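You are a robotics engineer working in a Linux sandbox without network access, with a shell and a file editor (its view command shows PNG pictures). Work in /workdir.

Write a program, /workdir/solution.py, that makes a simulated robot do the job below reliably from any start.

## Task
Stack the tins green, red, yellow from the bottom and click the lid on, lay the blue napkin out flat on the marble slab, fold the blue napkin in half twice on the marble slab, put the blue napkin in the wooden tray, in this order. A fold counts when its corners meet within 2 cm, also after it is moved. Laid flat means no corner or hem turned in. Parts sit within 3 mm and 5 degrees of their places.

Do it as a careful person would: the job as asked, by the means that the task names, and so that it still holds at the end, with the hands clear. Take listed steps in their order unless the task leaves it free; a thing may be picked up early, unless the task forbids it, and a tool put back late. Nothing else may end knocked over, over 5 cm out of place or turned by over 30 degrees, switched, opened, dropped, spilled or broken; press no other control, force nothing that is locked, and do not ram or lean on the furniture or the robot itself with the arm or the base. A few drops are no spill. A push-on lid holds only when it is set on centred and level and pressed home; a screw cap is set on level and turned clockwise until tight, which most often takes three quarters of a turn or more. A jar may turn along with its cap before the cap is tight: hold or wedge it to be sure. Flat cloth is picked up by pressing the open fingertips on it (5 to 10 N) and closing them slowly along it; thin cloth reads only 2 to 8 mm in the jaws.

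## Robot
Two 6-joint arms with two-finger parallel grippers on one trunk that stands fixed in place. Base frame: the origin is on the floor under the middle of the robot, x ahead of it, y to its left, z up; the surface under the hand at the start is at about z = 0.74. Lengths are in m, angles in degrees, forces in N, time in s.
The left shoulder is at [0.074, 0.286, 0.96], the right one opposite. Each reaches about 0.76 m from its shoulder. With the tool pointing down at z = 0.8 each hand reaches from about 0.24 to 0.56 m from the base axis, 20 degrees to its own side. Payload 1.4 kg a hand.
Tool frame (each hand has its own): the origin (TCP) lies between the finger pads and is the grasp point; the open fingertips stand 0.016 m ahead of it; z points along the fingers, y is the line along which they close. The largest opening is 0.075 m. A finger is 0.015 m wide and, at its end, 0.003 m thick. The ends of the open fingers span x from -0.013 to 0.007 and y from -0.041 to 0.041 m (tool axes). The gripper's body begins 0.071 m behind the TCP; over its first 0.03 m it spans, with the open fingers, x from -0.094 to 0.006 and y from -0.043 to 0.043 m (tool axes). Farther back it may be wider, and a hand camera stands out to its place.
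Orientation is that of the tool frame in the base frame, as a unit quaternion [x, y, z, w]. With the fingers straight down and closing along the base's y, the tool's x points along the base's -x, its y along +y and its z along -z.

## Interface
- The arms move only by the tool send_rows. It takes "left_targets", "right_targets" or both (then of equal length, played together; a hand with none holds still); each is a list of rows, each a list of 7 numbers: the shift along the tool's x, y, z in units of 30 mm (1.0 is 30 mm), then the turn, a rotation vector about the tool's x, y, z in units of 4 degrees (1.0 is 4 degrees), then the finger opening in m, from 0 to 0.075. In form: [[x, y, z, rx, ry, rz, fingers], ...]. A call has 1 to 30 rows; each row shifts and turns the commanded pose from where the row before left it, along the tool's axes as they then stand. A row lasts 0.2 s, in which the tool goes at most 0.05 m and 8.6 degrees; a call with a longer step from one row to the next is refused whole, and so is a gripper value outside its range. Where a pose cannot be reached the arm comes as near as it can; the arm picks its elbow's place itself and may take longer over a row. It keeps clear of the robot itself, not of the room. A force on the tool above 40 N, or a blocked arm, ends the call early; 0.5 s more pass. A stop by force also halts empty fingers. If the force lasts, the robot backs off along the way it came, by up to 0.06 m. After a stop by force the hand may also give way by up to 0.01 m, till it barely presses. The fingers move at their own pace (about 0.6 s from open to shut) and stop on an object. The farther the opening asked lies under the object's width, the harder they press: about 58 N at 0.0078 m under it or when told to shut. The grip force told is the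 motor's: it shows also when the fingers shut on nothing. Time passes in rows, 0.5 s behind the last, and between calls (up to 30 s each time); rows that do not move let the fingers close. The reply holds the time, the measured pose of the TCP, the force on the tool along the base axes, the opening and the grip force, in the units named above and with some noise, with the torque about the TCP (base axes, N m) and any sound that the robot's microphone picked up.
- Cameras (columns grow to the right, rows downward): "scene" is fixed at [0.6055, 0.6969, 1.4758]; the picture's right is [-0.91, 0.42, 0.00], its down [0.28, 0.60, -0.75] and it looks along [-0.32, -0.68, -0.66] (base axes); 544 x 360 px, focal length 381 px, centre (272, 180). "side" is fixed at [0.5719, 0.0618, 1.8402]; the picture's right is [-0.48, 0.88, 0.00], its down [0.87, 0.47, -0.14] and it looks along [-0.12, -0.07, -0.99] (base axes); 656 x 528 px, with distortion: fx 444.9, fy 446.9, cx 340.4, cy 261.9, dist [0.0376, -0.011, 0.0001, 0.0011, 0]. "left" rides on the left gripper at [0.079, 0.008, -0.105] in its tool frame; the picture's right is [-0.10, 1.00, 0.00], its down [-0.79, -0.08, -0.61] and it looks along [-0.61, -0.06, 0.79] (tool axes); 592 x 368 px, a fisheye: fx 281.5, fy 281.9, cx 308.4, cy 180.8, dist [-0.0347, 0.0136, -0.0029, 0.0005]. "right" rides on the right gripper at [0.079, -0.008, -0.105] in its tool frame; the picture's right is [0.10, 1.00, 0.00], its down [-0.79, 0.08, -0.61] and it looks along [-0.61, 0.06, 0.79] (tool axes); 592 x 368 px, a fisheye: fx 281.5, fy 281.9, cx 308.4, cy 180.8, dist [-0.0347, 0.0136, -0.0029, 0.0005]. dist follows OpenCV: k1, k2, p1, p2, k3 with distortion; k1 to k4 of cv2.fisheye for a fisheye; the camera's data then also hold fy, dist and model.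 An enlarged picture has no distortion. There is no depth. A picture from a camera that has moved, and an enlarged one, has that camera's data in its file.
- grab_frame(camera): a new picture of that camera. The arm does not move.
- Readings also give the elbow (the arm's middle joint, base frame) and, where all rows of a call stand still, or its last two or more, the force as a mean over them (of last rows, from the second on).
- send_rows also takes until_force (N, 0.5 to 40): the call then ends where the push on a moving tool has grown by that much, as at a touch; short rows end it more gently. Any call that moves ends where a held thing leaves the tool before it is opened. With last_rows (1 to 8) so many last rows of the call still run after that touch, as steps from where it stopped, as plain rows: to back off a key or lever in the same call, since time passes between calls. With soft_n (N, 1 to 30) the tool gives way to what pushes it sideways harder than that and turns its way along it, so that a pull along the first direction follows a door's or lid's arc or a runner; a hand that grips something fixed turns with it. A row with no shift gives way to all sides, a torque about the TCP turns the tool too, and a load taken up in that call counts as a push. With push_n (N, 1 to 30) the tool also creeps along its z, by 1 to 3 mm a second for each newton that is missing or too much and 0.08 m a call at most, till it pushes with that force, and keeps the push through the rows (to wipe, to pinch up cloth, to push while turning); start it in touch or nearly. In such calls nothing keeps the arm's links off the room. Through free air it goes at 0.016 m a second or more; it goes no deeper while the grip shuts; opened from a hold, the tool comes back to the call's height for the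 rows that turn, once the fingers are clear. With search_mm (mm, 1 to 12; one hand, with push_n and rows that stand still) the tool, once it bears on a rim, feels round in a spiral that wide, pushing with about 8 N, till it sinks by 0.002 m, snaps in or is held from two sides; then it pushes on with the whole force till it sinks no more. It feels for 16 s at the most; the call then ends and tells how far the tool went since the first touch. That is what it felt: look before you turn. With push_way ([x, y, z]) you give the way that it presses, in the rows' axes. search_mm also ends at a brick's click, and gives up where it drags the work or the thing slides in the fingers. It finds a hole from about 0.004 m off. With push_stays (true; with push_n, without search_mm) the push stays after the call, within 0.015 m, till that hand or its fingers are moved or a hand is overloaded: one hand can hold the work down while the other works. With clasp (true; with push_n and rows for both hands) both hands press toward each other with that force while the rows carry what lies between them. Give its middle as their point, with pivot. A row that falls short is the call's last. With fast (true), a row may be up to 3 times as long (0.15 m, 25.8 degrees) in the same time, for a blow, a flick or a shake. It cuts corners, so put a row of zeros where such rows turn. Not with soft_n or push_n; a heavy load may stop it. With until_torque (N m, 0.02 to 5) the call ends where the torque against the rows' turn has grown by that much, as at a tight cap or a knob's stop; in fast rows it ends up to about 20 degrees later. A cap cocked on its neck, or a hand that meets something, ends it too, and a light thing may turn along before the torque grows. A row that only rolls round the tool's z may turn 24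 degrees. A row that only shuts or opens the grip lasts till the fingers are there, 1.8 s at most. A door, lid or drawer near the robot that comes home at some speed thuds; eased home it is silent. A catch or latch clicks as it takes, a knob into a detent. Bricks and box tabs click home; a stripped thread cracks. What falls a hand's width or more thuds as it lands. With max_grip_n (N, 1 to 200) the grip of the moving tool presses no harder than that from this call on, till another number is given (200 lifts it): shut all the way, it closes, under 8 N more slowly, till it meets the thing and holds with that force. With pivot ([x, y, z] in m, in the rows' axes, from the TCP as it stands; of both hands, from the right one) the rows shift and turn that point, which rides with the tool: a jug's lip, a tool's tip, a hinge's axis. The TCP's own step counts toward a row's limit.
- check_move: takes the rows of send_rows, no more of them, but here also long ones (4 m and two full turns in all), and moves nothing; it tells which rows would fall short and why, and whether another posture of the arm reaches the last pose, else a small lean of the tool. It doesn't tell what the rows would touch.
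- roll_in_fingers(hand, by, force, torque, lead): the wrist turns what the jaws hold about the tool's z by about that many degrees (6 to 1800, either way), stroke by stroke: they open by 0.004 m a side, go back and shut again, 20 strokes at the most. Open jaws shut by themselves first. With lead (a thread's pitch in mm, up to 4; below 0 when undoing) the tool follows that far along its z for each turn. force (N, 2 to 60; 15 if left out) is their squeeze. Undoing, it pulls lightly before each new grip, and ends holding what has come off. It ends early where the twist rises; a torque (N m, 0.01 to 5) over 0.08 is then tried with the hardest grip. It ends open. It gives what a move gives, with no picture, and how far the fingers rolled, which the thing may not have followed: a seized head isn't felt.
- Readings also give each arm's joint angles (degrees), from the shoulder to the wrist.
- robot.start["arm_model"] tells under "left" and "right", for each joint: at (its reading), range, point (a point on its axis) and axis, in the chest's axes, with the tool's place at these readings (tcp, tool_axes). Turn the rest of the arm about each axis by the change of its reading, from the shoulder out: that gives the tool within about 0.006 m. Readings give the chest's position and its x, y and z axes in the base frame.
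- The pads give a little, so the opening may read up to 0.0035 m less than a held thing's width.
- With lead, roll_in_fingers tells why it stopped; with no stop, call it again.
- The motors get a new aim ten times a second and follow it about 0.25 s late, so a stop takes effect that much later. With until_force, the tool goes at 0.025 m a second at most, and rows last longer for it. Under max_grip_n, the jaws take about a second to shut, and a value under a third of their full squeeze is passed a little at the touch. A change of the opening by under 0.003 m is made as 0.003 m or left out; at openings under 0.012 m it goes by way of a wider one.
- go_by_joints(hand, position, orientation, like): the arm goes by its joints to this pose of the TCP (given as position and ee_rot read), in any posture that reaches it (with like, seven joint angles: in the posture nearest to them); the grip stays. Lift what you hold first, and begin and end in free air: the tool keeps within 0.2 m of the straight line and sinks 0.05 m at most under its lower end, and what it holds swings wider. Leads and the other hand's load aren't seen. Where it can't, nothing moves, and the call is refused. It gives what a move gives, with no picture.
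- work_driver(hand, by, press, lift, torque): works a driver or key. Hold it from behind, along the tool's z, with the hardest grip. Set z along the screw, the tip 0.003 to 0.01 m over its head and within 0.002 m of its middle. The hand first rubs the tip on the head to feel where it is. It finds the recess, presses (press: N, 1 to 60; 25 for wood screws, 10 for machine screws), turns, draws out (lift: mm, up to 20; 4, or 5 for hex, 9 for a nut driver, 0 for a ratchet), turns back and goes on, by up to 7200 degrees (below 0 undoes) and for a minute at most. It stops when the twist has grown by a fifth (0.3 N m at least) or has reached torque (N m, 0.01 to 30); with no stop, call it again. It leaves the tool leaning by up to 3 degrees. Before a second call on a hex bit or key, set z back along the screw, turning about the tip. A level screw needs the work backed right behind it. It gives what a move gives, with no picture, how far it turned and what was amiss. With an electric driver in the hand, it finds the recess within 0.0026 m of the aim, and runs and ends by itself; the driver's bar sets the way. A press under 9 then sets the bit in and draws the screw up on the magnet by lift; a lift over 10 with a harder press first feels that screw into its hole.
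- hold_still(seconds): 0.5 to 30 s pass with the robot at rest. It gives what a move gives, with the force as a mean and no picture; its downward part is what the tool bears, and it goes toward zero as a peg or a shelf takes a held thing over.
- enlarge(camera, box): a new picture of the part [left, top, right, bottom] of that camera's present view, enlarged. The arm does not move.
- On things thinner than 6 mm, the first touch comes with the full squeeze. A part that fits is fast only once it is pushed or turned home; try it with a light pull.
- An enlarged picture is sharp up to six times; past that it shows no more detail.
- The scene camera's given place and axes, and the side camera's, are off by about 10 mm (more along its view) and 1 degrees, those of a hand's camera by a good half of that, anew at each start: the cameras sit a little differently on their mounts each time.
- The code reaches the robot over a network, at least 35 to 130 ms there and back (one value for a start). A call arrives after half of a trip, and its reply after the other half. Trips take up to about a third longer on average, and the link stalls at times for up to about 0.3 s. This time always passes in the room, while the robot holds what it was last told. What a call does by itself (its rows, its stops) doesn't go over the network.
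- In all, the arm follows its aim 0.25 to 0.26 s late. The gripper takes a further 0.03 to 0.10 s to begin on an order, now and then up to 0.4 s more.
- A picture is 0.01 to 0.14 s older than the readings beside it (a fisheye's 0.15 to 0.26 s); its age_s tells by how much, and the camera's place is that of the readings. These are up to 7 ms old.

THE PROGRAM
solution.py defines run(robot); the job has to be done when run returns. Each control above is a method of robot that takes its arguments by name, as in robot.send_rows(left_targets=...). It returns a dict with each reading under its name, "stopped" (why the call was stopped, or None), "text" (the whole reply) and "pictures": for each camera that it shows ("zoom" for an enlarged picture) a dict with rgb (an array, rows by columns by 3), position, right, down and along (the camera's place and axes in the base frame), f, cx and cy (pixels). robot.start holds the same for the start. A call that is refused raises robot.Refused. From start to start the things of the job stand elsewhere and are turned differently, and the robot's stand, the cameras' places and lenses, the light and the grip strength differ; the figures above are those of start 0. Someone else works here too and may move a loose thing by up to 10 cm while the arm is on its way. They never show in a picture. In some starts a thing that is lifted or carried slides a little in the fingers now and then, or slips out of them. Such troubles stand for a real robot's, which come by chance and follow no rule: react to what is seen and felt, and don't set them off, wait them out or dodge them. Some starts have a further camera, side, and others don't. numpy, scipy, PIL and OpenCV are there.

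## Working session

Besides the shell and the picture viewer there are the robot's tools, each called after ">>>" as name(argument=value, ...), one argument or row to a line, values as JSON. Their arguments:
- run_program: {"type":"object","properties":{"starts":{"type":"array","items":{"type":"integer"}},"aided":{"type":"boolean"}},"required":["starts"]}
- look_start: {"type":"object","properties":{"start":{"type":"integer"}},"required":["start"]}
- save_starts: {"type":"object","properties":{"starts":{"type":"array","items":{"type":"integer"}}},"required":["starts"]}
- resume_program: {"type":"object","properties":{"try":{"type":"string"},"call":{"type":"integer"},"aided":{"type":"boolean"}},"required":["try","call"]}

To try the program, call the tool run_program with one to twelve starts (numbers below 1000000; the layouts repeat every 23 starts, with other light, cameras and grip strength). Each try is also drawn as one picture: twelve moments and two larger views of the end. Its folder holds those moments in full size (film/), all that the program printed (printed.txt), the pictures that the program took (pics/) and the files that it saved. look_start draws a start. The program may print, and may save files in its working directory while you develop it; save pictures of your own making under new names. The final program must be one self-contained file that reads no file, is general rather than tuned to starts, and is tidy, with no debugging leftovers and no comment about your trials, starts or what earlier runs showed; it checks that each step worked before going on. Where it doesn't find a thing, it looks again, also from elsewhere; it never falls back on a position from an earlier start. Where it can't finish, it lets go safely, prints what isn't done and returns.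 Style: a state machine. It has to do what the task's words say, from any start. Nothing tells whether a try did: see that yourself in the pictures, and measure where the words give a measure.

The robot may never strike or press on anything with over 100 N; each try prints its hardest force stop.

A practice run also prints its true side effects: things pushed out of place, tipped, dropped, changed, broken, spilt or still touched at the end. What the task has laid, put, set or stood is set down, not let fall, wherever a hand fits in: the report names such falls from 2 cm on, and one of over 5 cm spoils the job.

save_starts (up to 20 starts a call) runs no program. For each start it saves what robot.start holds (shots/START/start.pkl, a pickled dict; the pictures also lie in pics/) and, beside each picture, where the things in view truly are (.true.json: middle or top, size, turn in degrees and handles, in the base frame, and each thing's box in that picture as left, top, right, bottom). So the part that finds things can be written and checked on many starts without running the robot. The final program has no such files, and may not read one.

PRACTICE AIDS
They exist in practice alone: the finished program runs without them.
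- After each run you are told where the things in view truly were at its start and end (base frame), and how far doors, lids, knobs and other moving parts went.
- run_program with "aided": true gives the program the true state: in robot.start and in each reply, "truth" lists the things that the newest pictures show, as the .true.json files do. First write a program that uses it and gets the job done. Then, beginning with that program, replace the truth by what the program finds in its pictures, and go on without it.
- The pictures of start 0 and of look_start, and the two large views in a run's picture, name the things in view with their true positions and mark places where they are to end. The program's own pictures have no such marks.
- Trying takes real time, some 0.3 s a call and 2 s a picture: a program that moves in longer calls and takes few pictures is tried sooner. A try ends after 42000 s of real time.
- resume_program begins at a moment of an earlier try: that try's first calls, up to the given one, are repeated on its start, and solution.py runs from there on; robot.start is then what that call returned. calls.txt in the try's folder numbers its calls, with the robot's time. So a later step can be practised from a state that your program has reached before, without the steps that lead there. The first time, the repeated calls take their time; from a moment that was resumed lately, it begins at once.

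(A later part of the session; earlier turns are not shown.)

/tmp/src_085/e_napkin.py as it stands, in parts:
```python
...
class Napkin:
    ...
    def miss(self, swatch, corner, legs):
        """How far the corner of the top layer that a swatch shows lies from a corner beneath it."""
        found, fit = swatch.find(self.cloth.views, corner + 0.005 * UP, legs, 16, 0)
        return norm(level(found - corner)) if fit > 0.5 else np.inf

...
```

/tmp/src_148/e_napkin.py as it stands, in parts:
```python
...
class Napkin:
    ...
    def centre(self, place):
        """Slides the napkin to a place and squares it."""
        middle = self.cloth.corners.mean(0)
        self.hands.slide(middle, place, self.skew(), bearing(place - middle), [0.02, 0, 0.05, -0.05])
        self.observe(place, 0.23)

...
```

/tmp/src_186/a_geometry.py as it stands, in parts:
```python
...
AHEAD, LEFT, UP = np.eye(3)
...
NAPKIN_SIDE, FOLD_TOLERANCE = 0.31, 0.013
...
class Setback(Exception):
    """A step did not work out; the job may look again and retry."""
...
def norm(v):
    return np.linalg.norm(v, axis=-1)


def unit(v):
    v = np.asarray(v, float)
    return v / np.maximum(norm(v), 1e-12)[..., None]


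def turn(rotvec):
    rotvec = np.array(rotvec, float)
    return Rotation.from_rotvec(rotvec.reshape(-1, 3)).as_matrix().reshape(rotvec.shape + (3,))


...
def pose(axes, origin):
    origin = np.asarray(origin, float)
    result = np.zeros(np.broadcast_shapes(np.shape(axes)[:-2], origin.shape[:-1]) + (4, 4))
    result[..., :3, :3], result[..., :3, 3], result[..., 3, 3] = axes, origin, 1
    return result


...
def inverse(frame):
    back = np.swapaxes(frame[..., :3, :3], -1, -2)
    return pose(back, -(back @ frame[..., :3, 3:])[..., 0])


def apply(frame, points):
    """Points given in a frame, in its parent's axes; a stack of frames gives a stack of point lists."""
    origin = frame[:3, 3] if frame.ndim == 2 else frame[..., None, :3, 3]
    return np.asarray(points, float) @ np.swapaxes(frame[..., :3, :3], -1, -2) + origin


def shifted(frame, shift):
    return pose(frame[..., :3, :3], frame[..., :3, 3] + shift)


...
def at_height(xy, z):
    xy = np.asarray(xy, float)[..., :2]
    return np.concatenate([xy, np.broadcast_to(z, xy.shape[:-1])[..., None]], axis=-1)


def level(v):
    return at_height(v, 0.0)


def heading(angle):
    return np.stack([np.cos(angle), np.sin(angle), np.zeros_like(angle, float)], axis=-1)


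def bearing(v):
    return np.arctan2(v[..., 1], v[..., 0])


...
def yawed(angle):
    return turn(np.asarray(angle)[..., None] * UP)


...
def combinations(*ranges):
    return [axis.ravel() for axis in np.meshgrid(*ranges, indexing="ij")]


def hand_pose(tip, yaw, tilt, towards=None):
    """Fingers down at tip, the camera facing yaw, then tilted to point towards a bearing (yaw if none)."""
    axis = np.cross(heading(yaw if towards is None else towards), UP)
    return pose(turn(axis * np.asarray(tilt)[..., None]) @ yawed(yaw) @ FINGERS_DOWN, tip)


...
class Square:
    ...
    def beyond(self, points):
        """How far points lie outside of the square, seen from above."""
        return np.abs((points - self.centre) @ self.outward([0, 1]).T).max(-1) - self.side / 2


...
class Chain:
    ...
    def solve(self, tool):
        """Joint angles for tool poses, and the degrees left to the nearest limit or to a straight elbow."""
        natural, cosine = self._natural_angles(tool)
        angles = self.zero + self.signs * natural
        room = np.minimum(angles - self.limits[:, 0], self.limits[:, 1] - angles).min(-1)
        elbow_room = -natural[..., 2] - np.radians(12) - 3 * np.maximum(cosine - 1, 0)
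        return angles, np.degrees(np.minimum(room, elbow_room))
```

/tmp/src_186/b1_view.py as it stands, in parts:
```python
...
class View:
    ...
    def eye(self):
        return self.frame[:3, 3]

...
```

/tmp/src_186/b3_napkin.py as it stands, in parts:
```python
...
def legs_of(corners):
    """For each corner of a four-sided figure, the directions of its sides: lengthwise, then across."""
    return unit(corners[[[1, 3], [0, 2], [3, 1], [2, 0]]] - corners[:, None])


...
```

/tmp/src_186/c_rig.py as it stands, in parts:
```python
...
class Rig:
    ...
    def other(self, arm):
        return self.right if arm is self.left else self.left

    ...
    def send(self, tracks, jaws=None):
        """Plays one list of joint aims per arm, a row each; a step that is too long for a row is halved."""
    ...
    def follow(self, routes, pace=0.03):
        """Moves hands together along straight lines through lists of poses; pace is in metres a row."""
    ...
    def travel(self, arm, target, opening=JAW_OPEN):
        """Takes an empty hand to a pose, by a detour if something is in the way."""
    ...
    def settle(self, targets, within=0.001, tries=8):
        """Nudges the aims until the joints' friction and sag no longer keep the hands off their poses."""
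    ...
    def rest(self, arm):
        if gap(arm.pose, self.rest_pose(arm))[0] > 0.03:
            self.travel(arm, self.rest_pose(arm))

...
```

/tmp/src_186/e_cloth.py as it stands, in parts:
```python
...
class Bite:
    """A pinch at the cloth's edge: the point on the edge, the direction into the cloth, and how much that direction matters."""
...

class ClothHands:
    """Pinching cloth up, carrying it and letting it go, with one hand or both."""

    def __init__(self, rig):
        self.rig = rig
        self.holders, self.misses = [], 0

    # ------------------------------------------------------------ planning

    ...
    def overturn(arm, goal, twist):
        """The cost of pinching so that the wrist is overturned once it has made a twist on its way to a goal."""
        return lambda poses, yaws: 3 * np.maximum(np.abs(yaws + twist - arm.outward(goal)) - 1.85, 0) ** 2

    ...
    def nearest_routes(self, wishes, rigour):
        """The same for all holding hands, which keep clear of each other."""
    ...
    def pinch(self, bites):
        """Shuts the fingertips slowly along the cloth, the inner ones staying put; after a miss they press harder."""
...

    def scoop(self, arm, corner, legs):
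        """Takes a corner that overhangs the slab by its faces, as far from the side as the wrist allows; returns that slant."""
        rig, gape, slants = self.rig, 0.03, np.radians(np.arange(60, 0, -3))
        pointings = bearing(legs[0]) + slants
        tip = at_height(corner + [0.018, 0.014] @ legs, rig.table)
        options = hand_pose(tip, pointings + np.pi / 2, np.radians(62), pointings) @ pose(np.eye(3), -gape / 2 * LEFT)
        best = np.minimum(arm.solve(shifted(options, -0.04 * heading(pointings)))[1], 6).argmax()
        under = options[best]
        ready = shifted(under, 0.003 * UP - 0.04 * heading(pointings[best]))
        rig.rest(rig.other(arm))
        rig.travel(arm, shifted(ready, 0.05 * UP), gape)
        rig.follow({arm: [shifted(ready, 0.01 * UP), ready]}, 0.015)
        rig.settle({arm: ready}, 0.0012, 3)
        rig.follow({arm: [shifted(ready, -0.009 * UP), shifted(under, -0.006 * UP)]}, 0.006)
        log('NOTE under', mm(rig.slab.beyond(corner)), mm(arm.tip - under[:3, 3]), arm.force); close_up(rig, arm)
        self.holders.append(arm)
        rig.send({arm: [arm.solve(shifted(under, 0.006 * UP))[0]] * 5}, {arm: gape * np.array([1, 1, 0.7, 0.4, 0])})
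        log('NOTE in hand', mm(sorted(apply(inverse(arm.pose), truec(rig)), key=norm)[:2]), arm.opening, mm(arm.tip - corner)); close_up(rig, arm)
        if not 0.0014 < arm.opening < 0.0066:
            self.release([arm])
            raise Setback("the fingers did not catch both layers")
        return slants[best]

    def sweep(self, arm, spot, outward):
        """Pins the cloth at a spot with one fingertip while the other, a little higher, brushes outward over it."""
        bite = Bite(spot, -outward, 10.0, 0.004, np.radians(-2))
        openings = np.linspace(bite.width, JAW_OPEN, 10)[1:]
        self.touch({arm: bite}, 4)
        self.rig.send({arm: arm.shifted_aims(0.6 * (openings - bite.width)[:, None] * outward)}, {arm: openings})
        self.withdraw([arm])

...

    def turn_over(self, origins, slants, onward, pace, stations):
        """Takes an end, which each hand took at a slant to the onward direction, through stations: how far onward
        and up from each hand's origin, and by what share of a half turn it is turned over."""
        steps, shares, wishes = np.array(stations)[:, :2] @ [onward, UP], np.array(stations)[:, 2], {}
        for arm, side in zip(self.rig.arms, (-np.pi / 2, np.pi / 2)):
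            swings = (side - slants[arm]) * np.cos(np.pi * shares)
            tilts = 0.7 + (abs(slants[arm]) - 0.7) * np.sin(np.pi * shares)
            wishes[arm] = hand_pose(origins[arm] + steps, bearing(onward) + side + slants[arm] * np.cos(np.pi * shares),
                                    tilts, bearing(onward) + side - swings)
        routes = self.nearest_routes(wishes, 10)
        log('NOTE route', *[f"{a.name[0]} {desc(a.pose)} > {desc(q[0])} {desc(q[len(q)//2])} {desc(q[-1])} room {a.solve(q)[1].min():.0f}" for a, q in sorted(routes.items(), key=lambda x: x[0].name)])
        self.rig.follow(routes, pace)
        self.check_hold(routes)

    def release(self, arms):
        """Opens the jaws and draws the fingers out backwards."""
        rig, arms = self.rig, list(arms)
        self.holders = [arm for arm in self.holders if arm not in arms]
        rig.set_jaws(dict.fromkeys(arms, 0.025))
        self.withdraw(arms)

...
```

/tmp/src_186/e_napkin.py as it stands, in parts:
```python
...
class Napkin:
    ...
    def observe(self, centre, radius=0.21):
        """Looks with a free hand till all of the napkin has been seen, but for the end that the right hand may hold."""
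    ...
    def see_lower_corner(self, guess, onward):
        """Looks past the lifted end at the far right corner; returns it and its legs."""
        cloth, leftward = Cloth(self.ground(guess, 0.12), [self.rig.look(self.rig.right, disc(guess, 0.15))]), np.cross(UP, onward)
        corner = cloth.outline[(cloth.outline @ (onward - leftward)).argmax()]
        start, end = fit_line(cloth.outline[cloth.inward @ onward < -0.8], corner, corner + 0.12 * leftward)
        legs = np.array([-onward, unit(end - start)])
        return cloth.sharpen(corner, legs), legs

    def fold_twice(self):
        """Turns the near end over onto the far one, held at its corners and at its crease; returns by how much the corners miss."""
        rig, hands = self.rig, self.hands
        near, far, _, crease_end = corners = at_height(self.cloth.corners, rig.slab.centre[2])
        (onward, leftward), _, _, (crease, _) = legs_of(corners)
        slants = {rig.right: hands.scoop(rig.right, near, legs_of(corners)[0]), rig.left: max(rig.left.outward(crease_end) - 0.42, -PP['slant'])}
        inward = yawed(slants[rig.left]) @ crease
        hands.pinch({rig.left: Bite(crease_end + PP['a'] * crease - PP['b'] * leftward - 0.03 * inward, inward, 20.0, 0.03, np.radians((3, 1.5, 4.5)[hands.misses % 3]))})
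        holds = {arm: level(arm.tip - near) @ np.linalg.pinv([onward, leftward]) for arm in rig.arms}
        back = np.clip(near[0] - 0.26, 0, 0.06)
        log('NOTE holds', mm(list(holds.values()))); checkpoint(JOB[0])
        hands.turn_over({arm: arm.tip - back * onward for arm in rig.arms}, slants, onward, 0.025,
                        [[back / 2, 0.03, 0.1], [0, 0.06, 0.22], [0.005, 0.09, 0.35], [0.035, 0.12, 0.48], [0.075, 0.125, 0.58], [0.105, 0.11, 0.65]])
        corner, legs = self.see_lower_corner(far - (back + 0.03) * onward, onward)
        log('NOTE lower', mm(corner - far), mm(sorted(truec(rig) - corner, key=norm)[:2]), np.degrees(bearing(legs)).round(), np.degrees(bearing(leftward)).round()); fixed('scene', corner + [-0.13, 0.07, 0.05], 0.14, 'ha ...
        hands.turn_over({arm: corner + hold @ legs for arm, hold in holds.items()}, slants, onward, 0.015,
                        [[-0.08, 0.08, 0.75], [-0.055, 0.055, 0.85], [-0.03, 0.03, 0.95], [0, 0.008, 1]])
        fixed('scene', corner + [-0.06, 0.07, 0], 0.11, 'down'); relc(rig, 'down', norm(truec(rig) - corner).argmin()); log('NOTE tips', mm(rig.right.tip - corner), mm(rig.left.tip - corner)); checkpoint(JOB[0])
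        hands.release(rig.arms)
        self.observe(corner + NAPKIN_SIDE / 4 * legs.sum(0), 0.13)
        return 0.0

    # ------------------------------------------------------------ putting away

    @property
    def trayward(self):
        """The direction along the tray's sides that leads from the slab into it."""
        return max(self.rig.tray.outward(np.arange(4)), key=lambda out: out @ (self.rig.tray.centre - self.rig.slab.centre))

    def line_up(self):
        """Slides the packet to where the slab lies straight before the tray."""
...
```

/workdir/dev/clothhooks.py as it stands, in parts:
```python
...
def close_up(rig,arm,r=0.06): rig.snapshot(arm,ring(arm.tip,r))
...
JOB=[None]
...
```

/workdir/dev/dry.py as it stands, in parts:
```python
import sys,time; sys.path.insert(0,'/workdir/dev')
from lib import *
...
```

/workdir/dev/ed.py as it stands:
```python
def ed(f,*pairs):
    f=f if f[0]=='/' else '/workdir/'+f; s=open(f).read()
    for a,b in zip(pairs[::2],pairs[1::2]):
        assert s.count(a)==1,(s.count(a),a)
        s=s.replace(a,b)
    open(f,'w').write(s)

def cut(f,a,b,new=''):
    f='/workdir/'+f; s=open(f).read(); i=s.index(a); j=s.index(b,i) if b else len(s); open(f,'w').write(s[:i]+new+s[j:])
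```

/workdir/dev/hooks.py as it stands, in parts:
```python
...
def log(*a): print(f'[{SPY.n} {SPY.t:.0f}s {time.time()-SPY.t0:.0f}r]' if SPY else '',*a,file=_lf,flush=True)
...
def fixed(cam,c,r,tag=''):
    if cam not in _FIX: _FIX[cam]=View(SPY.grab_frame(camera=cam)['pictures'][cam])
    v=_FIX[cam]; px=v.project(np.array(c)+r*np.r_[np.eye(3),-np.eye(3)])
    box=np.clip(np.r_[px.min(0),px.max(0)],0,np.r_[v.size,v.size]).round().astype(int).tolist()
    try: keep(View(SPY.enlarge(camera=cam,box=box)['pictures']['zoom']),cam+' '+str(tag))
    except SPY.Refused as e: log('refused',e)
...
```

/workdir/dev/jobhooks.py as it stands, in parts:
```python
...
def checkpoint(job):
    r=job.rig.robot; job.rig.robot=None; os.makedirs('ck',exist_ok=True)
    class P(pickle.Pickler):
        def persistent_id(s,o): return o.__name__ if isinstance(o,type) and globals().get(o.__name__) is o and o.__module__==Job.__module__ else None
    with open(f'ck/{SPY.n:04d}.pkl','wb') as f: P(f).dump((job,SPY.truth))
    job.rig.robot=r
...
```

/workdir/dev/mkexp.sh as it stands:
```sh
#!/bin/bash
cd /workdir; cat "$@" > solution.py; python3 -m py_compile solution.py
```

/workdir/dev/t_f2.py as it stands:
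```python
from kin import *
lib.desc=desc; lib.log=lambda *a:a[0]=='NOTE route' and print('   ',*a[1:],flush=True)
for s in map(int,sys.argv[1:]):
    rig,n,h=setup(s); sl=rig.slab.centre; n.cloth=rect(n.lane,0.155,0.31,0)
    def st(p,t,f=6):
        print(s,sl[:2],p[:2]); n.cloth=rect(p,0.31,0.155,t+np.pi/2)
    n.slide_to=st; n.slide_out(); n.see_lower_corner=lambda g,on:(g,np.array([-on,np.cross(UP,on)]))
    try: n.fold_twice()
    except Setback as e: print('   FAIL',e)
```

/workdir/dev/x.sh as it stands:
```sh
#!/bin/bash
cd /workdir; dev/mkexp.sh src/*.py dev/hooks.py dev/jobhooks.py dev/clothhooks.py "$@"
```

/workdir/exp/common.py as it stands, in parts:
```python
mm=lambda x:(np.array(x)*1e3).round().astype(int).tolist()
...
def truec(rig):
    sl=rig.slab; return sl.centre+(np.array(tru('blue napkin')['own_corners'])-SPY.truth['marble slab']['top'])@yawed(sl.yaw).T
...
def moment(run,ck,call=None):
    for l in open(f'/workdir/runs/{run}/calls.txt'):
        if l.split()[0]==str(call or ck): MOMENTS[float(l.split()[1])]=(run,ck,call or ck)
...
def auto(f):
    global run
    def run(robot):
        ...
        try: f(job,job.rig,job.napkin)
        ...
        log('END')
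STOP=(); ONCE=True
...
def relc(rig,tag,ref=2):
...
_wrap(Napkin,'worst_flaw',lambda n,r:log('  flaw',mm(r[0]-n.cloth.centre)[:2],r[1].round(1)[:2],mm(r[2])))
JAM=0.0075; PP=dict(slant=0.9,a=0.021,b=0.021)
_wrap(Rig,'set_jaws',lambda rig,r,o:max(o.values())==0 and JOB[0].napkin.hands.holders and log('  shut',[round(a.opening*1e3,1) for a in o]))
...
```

```bash
cd /workdir/dev && cat ed.py && cat > /tmp/e.py <<'EOF'
import sys; sys.path.insert(0,'/workdir/dev')
from ed import *
cut('src/e_cloth.py','    def scoop(self','    def sweep(self','''    def scoop(self, arm, corner, legs, goal):
        """Takes a corner that overhangs the slab by its faces, so that it can be turned over onto a goal; returns the grip's slant."""
        rig, gape = self.rig, 0.03
        sides, slants = combinations([-1, 1], np.radians(np.arange(30, 81, 5)))
        pointings = bearing(legs[0]) + slants
        tip = at_height(corner + [PP['ka'], PP['kb']] @ legs, rig.table)
        options = hand_pose(tip, pointings + sides * np.pi / 2, np.radians(62), pointings) @ pose(np.eye(3), -gape / 2 * sides[:, None] * LEFT)
        readies = shifted(options, 0.003 * UP - 0.035 * heading(pointings))
        ends = flap_pose(goal + 0.015 * UP, legs[0], sides, slants, np.radians(np.arange(70, 121, 5))[:, None])
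        best = np.argmax(2 * np.minimum(arm.solve(np.array([options, readies]))[1].min(0), 6)
                         + (arm.solve(ends)[1] > 4).sum(0) - 4 * np.abs(slants - 0.85))
        under, ready = options[best], readies[best]
        rig.rest(rig.other(arm))
        rig.travel(arm, shifted(ready, 0.05 * UP), gape)
        rig.follow({arm: [shifted(ready, 0.01 * UP), ready]}, 0.015)
        rig.settle({arm: ready}, 0.0012, 3)
        rig.follow({arm: [shifted(ready, -0.009 * UP), shifted(under, -0.006 * UP)]}, 0.006)
        log('NOTE under', sides[best], np.degrees(slants[best]).round(), mm(rig.slab.beyond(corner)), mm(arm.tip - under[:3, 3]), arm.force); close_up(rig, arm)
        self.holders.append(arm)
        rig.send({arm: [arm.solve(shifted(under, 0.006 * UP))[0]] * 5}, {arm: gape * np.array([1, 1, 0.7, 0.4, 0])})
        log('NOTE in hand', mm(sorted(apply(inverse(arm.pose), truec(rig)), key=norm)[:2]), arm.opening, mm(arm.tip - corner)); close_up(rig, arm)
        if not 0.0014 < arm.opening < 0.0066:
            self.release([arm])
            raise Setback("the fingers did not catch both layers")
        return slants[best]

''')
cut('src/e_cloth.py','    def turn_over(self','        log(\'NOTE route\'','''    def turn_over(self, origins, slants, onward, pace, stations):
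        """Takes an end, which each hand took at a slant to the onward direction, through stations: how far onward
        and up from each hand's origin, and by how many degrees it is turned over."""
        steps, angles = np.array(stations)[:, :2] @ [onward, UP], np.radians(stations)[:, 2]
        sides = {arm: -np.sign(arm.pose[:3, 1] @ yawed(slant) @ onward) for arm, slant in slants.items()}
        routes = self.nearest_routes({arm: flap_pose(origins[arm] + steps, onward, sides[arm], slants[arm], angles) for arm in sides}, 10)
''')
ed('src/e_cloth.py','''class ClothHands:''','''def flap_pose(tip, onward, side, slant, angle):
    """The pose of a hand, its camera to one side, that took cloth at a slant to the onward direction and has turned it over by an angle."""
    upright = hand_pose(tip, bearing(onward) + side * np.pi / 2, np.clip(slant, -1, 1), bearing(onward) + np.pi / 2)
    return pose(turn((angle - np.pi / 2)[..., None] * np.cross(UP, onward)) @ upright[..., :3, :3], tip)


class ClothHands:''')
cut('src/e_napkin.py','    def fold_twice(self','    # ------------------------------------------------------------ putting away','''    def fold_twice(self):
        """Turns the near end over onto the far one, held at its corners and at its crease; returns by how much the corners miss."""
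        rig, hands, slab = self.rig, self.hands, self.rig.slab
        near, far, _, crease_end = corners = at_height(self.cloth.corners, slab.centre[2])
        (onward, leftward), _, _, (crease, _) = legs_of(corners)
        goal = np.r_[max(PP['x'], slab.centre[0]), slab.centre[1] - 0.16, slab.centre[2]]
        slants = {rig.right: hands.scoop(rig.right, near, legs_of(corners)[0], goal), rig.left: -PP['slant']}
        inward = yawed(slants[rig.left]) @ crease
        hands.pinch({rig.left: Bite(crease_end + PP['a'] * crease - PP['b'] * leftward - PP['d'] * inward, inward, 20.0, PP['d'],
                                    np.radians((3, 1.5, 4.5)[hands.misses % 3]), hands.overturn(rig.left, goal + 0.14 * LEFT, 1.0))})
        holds = {arm: level(arm.tip - near) @ np.linalg.pinv([onward, leftward]) for arm in rig.arms}
        log('NOTE holds', mm(list(holds.values()))); close_up(rig, rig.left); self.tmp = holds, slants, goal; checkpoint(JOB[0]); log('CK')
        return self.fold_on()

    def fold_on(self):
        rig, hands = self.rig, self.hands
        holds, slants, goal = self.tmp
        hands.turn_over({arm: goal + [0, hold[1], 0] for arm, hold in holds.items()}, slants, AHEAD, 0.025,
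                        [[-0.18, 0.04, 50], [-0.19, 0.09, 60], [-0.19, 0.13, 70], [-0.19, 0.17, 80], [-0.15, 0.155, 90], [-0.12, 0.135, 100], [-0.09, 0.11, 110]])
        corner, legs = self.see_lower_corner(goal, AHEAD)
        log('NOTE lower', mm(corner - goal), mm(sorted(truec(rig) - corner, key=norm)[:2]), np.degrees(bearing(legs)).round()); fixed('scene', corner + [-0.1, 0.07, 0.05], 0.14, 'hang')
        hands.turn_over({arm: corner + hold @ legs for arm, hold in holds.items()}, slants, -legs[0], 0.015,
                        [[-0.06, 0.08, 120], [-0.04, 0.055, 120], [-0.02, 0.032, 120], [0, PP['z'], 120]])
        fixed('scene', corner + [-0.06, 0.07, 0], 0.11, 'down'); relc(rig, 'down', norm(truec(rig) - corner).argmin()); log('NOTE tips', mm(rig.right.tip - corner), mm(rig.left.tip - corner)); checkpoint(JOB[0])
        hands.release(rig.arms)
        self.observe(corner + NAPKIN_SIDE / 4 * legs.sum(0), 0.13)
        return 0.0

''')
ed('src/e_napkin.py','legs = np.array([-onward, unit(end - start)])','legs = unit([np.cross(UP, end - start), end - start])')
ed('exp/common.py','PP=dict(slant=0.9,a=0.021,b=0.021)','PP=dict(slant=0.85,a=0.021,b=0.021,d=0.03,ka=0.015,kb=0.013,x=0.46,z=0.013)')
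ed('dev/kin.py','PP=dict(slant=0.9,a=0.021,b=0.021)','PP=dict(slant=0.85,a=0.021,b=0.021,d=0.03,ka=0.015,kb=0.013,x=0.46,z=0.013)')
ed('dev/t_f2.py',"a[0]=='NOTE route'","a[0] in('NOTE route','NOTE under')")
EOF
python3 /tmp/e.py; time python3 t_f2.py 15 0 1 9 17 16 4 5 13 7 2>&1 | cut -c1-230
```

```text
def ed(f,*pairs):
    f=f if f[0]=='/' else '/workdir/'+f; s=open(f).read()
    for a,b in zip(pairs[::2],pairs[1::2]):
        assert s.count(a)==1,(s.count(a),a)
        s=s.replace(a,b)
    open(f,'w').write(s)

def cut(f,a,b,new=''):
    f='/workdir/'+f; s=open(f).read(); i=s.index(a); j=s.index(b,i) if b else len(s); open(f,'w').write(s[:i]+new+s[j:])
15 [0.41 0.29] [0.4344 0.1688]
    1 65.0 32 [0, 0, -6] [ 0.4  0.3 -0.1]
    l 48/[ 0.1 -0. ] > 83/[-0.1 -0.5] 91/[-0.  -0.8] 93/[-0.1 -0.8] room 15 r 162/[0.3 0.8] > 128/[0.1 0.9] 112/[0.1 0.9] 79/[0.1 0.9] room 31
    l 93/[-0.1 -0.8] > 92/[-0.  -0.8] 91/[-0.1 -0.5] 91/[-0.1 -0.5] room 29 r 79/[0.1 0.9] > 81/[0.1 0.8] 81/[0.  0.7] 81/[0.  0.7] room 38
0 [ 0.46 -0.06] [ 0.4344 -0.1812]
    -1 45.0 32 [0, 0, -6] [ 0.  -0.9  0. ]
    l -132/[-0.2 -0.2] > -102/[-0.3 -0.5] -90/[-0.3 -0.7] -87/[-0.1 -0.8] room 44 r -38/[0.5 0.7] > -60/[0.3 0.7] -79/[0.2 0.8] -100/[0.  0.7] room 20
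    l -87/[-0.1 -0.8] > -82/[-0.2 -0.8] -76/[-0.1 -0.7] -76/[-0.1 -0.7] room 41 r -100/[0.  0.7] > -91/[-0.1  0.6] -91/[-0.1  0.5] -91/[-0.1  0.5] room 33
1 [ 0.41 -0.01] [ 0.4344 -0.1312]
    -1 50.0 32 [0, 0, -6] [ 0.  -0.8  1.3]
    l -132/[-0.2 -0.2] > -102/[-0.3 -0.5] -90/[-0.3 -0.7] -87/[-0.1 -0.8] room 40 r -33/[0.5 0.7] > -49/[0.2 0.7] -77/[0.2 0.8] -100/[0.  0.8] room 16
    l -87/[-0.1 -0.8] > -82/[-0.2 -0.8] -76/[-0.1 -0.7] -76/[-0.1 -0.7] room 39 r -100/[0.  0.8] > -92/[-0.1  0.7] -91/[-0.1  0.6] -91/[-0.1  0.6] room 26
9 [ 0.36 -0.06] [ 0.3844 -0.1812]
    -1 45.0 32 [0, 0, -6] [ 0.4 -1.  -0.3]
    l -132/[-0.4 -0.5] > -101/[-0.3 -0.6] -90/[-0.3 -0.7] -87/[-0.1 -0.8] room 43 r -38/[0.5 0.7] > -48/[0.2 0.8] -91/[-0.   0.8] -93/[-0.1  0.7] room 26
    l -87/[-0.1 -0.8] > -82/[-0.2 -0.8] -76/[-0.1 -0.7] -76/[-0.1 -0.7] room 41 r -93/[-0.1  0.7] > -97/[-0.2  0.7] -94/[-0.3  0.5] -94/[-0.3  0.5] room 27
17 [ 0.51 -0.11] [ 0.4844 -0.2312]
    -1 30.0 32 [0, 0, -6] [-0.3  0.3  0.3]
    l -132/[-0.2 -0.3] > -104/[-0.3 -0.3] -79/[-0.4 -0.7] -81/[-0.2 -0.8] room 14 r -53/[0.7 0.5] > -72/[0.5 0.6] -82/[0.3 0.6] -99/[-0.   0.5] room 21
    l -81/[-0.2 -0.8] > -82/[-0.2 -0.8] -88/[-0.1 -0.7] -81/[ 0.  -0.7] room 22 r -99/[-0.   0.5] > -91/[-0.1  0.5] -91/[-0.1  0.5] -91/[-0.1  0.4] room 32
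16 [ 0.51 -0.01] [ 0.4844 -0.1312]
    -1 40.0 32 [0, 0, -6] [-0.3 -0.6 -0.5]
    l -132/[ 0. -0.] > -104/[-0.3 -0.3] -79/[-0.4 -0.7] -81/[-0.2 -0.8] room 31 r -43/[0.6 0.6] > -62/[0.4 0.7] -80/[0.3 0.7] -100/[-0.   0.6] room 20
    l -81/[-0.2 -0.8] > -82/[-0.2 -0.8] -76/[-0.1 -0.7] -76/[-0.1 -0.7] room 25 r -100/[-0.   0.6] > -91/[-0.1  0.6] -91/[-0.1  0.5] -91/[-0.1  0.4] room 23
4 [0.36 0.14] [0.3844 0.0188]
    -1 70.0 32 [0, 0, -6] [-0.1  0.3  0.5]
    l 48/[-0.1 -0.2] > 87/[-0.2 -0.5] 97/[-0.2 -0.8] 93/[-0.1 -0.8] room 18 r -13/[0.2 0.9] > -51/[0.3 0.7] -54/[0.1 0.9] -87/[-0.2  0.8] room 4
    l 93/[-0.1 -0.8] > 92/[-0.  -0.8] 91/[-0.1 -0.5] 91/[-0.1 -0.5] room 18 r -87/[-0.2  0.8] > -85/[-0.1  0.8] -85/[-0.1  0.6] -84/[-0.1  0.5] room 6
5 [0.41 0.19] [0.4344 0.0688]
    -1 60.0 32 [0, 0, -6] [-0.1 -1.1  0.3]
    l -133/[-0.2 -0.3] > -93/[-0.2 -0.5] -83/[-0.2 -0.8] -87/[-0.1 -0.8] room 24 r -23/[0.3 0.8] > -51/[0.3 0.7] -46/[0.2 0.9] -64/[-0.1  0.9] room 7
    l -87/[-0.1 -0.8] > -82/[-0.2 -0.8] -83/[-0.2 -0.7] -83/[-0.2 -0.7] room 32 r -64/[-0.1  0.9] > -70/[-0.1  0.8] -72/[-0.   0.5] -72/[-0.   0.5] room 11
13 [0.46 0.04] [ 0.4344 -0.0812]
    -1 55.0 32 [0, 0, -6] [-0.2 -1.3 -0.2]
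    l -132/[-0.2 -0.2] > -102/[-0.3 -0.5] -90/[-0.3 -0.7] -87/[-0.1 -0.8] room 38 r -28/[0.4 0.8] > -47/[0.1 0.8] -84/[0.1 0.9] -94/[-0.1  0.8] room 18
    l -87/[-0.1 -0.8] > -82/[-0.2 -0.8] -76/[-0.1 -0.7] -76/[-0.1 -0.7] room 38 r -94/[-0.1  0.8] > -92/[-0.   0.8] -91/[-0.1  0.6] -91/[-0.1  0.5] room 16
7 [0.46 0.29] [0.4344 0.1688]
    1 65.0 32 [0, 0, -6] [-0.3 -0.2 -0.5]
    l 48/[ 0.1 -0. ] > 83/[-0.  -0.4] 91/[-0.  -0.8] 93/[-0.1 -0.8] room 15 r 162/[0.3 0.8] > 128/[0.1 0.9] 112/[0.1 0.9] 79/[0.1 0.9] room 30
    l 93/[-0.1 -0.8] > 92/[-0.  -0.8] 91/[-0.1 -0.5] 91/[-0.1 -0.5] room 29 r 79/[0.1 0.9] > 81/[0.1 0.8] 81/[0.  0.7] 81/[0.  0.7] room 38
real	0m9.050s
user	0m9.056s
sys	0m0.188s
```

```bash
cd /workdir && cat > exp/k.py <<'EOF'
moment('140_start15',329); STOP=('line_up','draw_out','lay_flat'); FOLD_TOLERANCE=1; auto(onward)
EOF
dev/x.sh exp/common.py exp/k.py
```

```text
(no output)
```

>>> resume_program(
  try="140_start15",
  call=329,
  aided=true,
)

```text
start 15: the program ran to its end; ended at 1470 s after 748 calls; force stops 0; side effects: none; picture: runs/189_start15/film.png
truly, at the start (base frame, m): green tiffin tin middle [0.295, 0.54, 0.763], turned -90.0 degrees; red tiffin tin middle [0.307, 0.056, 0.763], turned -113.0 degrees; yellow tiffin tin middle [0.277, 0.66, 0.763], turned 119.0 degrees; tiffin lid middle [0.272, -0.083, 0.754], turned 131.0 degrees; blue napkin middle [0.556, 0.024, 0.76], its own corners [[0.559, 0.053, 0.741], [0.631, -0.002, 0.742], [0.59, 0.061, 0.778], [0.464, 0.024, 0.741]], 21% lying open; marble slab top [0.41, 0.29, 0.75], turned -90.0 degrees; lunch tray top [0.468, 0.6, 0.745], turned -89.0 degrees; wooden tray middle [0.468, 0.6, 0.751], turned -89.0 degrees
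truly, at the end (base frame, m): green tiffin tin middle [0.295, 0.54, 0.763], turned -90.0 degrees; red tiffin tin middle [0.295, 0.541, 0.803], turned -43.0 degrees; yellow tiffin tin middle [0.295, 0.542, 0.843], turned 121.0 degrees; tiffin lid middle [0.295, 0.542, 0.874], turned -148.0 degrees; blue napkin middle [0.431, 0.164, 0.751], its own corners [[0.599, 0.119, 0.751], [0.596, 0.113, 0.75], [0.289, 0.068, 0.741], [0.29, 0.074, 0.741]], 49% lying open; marble slab top [0.41, 0.29, 0.75], turned -90.0 degrees; lunch tray top [0.468, 0.6, 0.745], turned -89.0 degrees; wooden tray middle [0.468, 0.6, 0.751], turned -89.0 degrees
```

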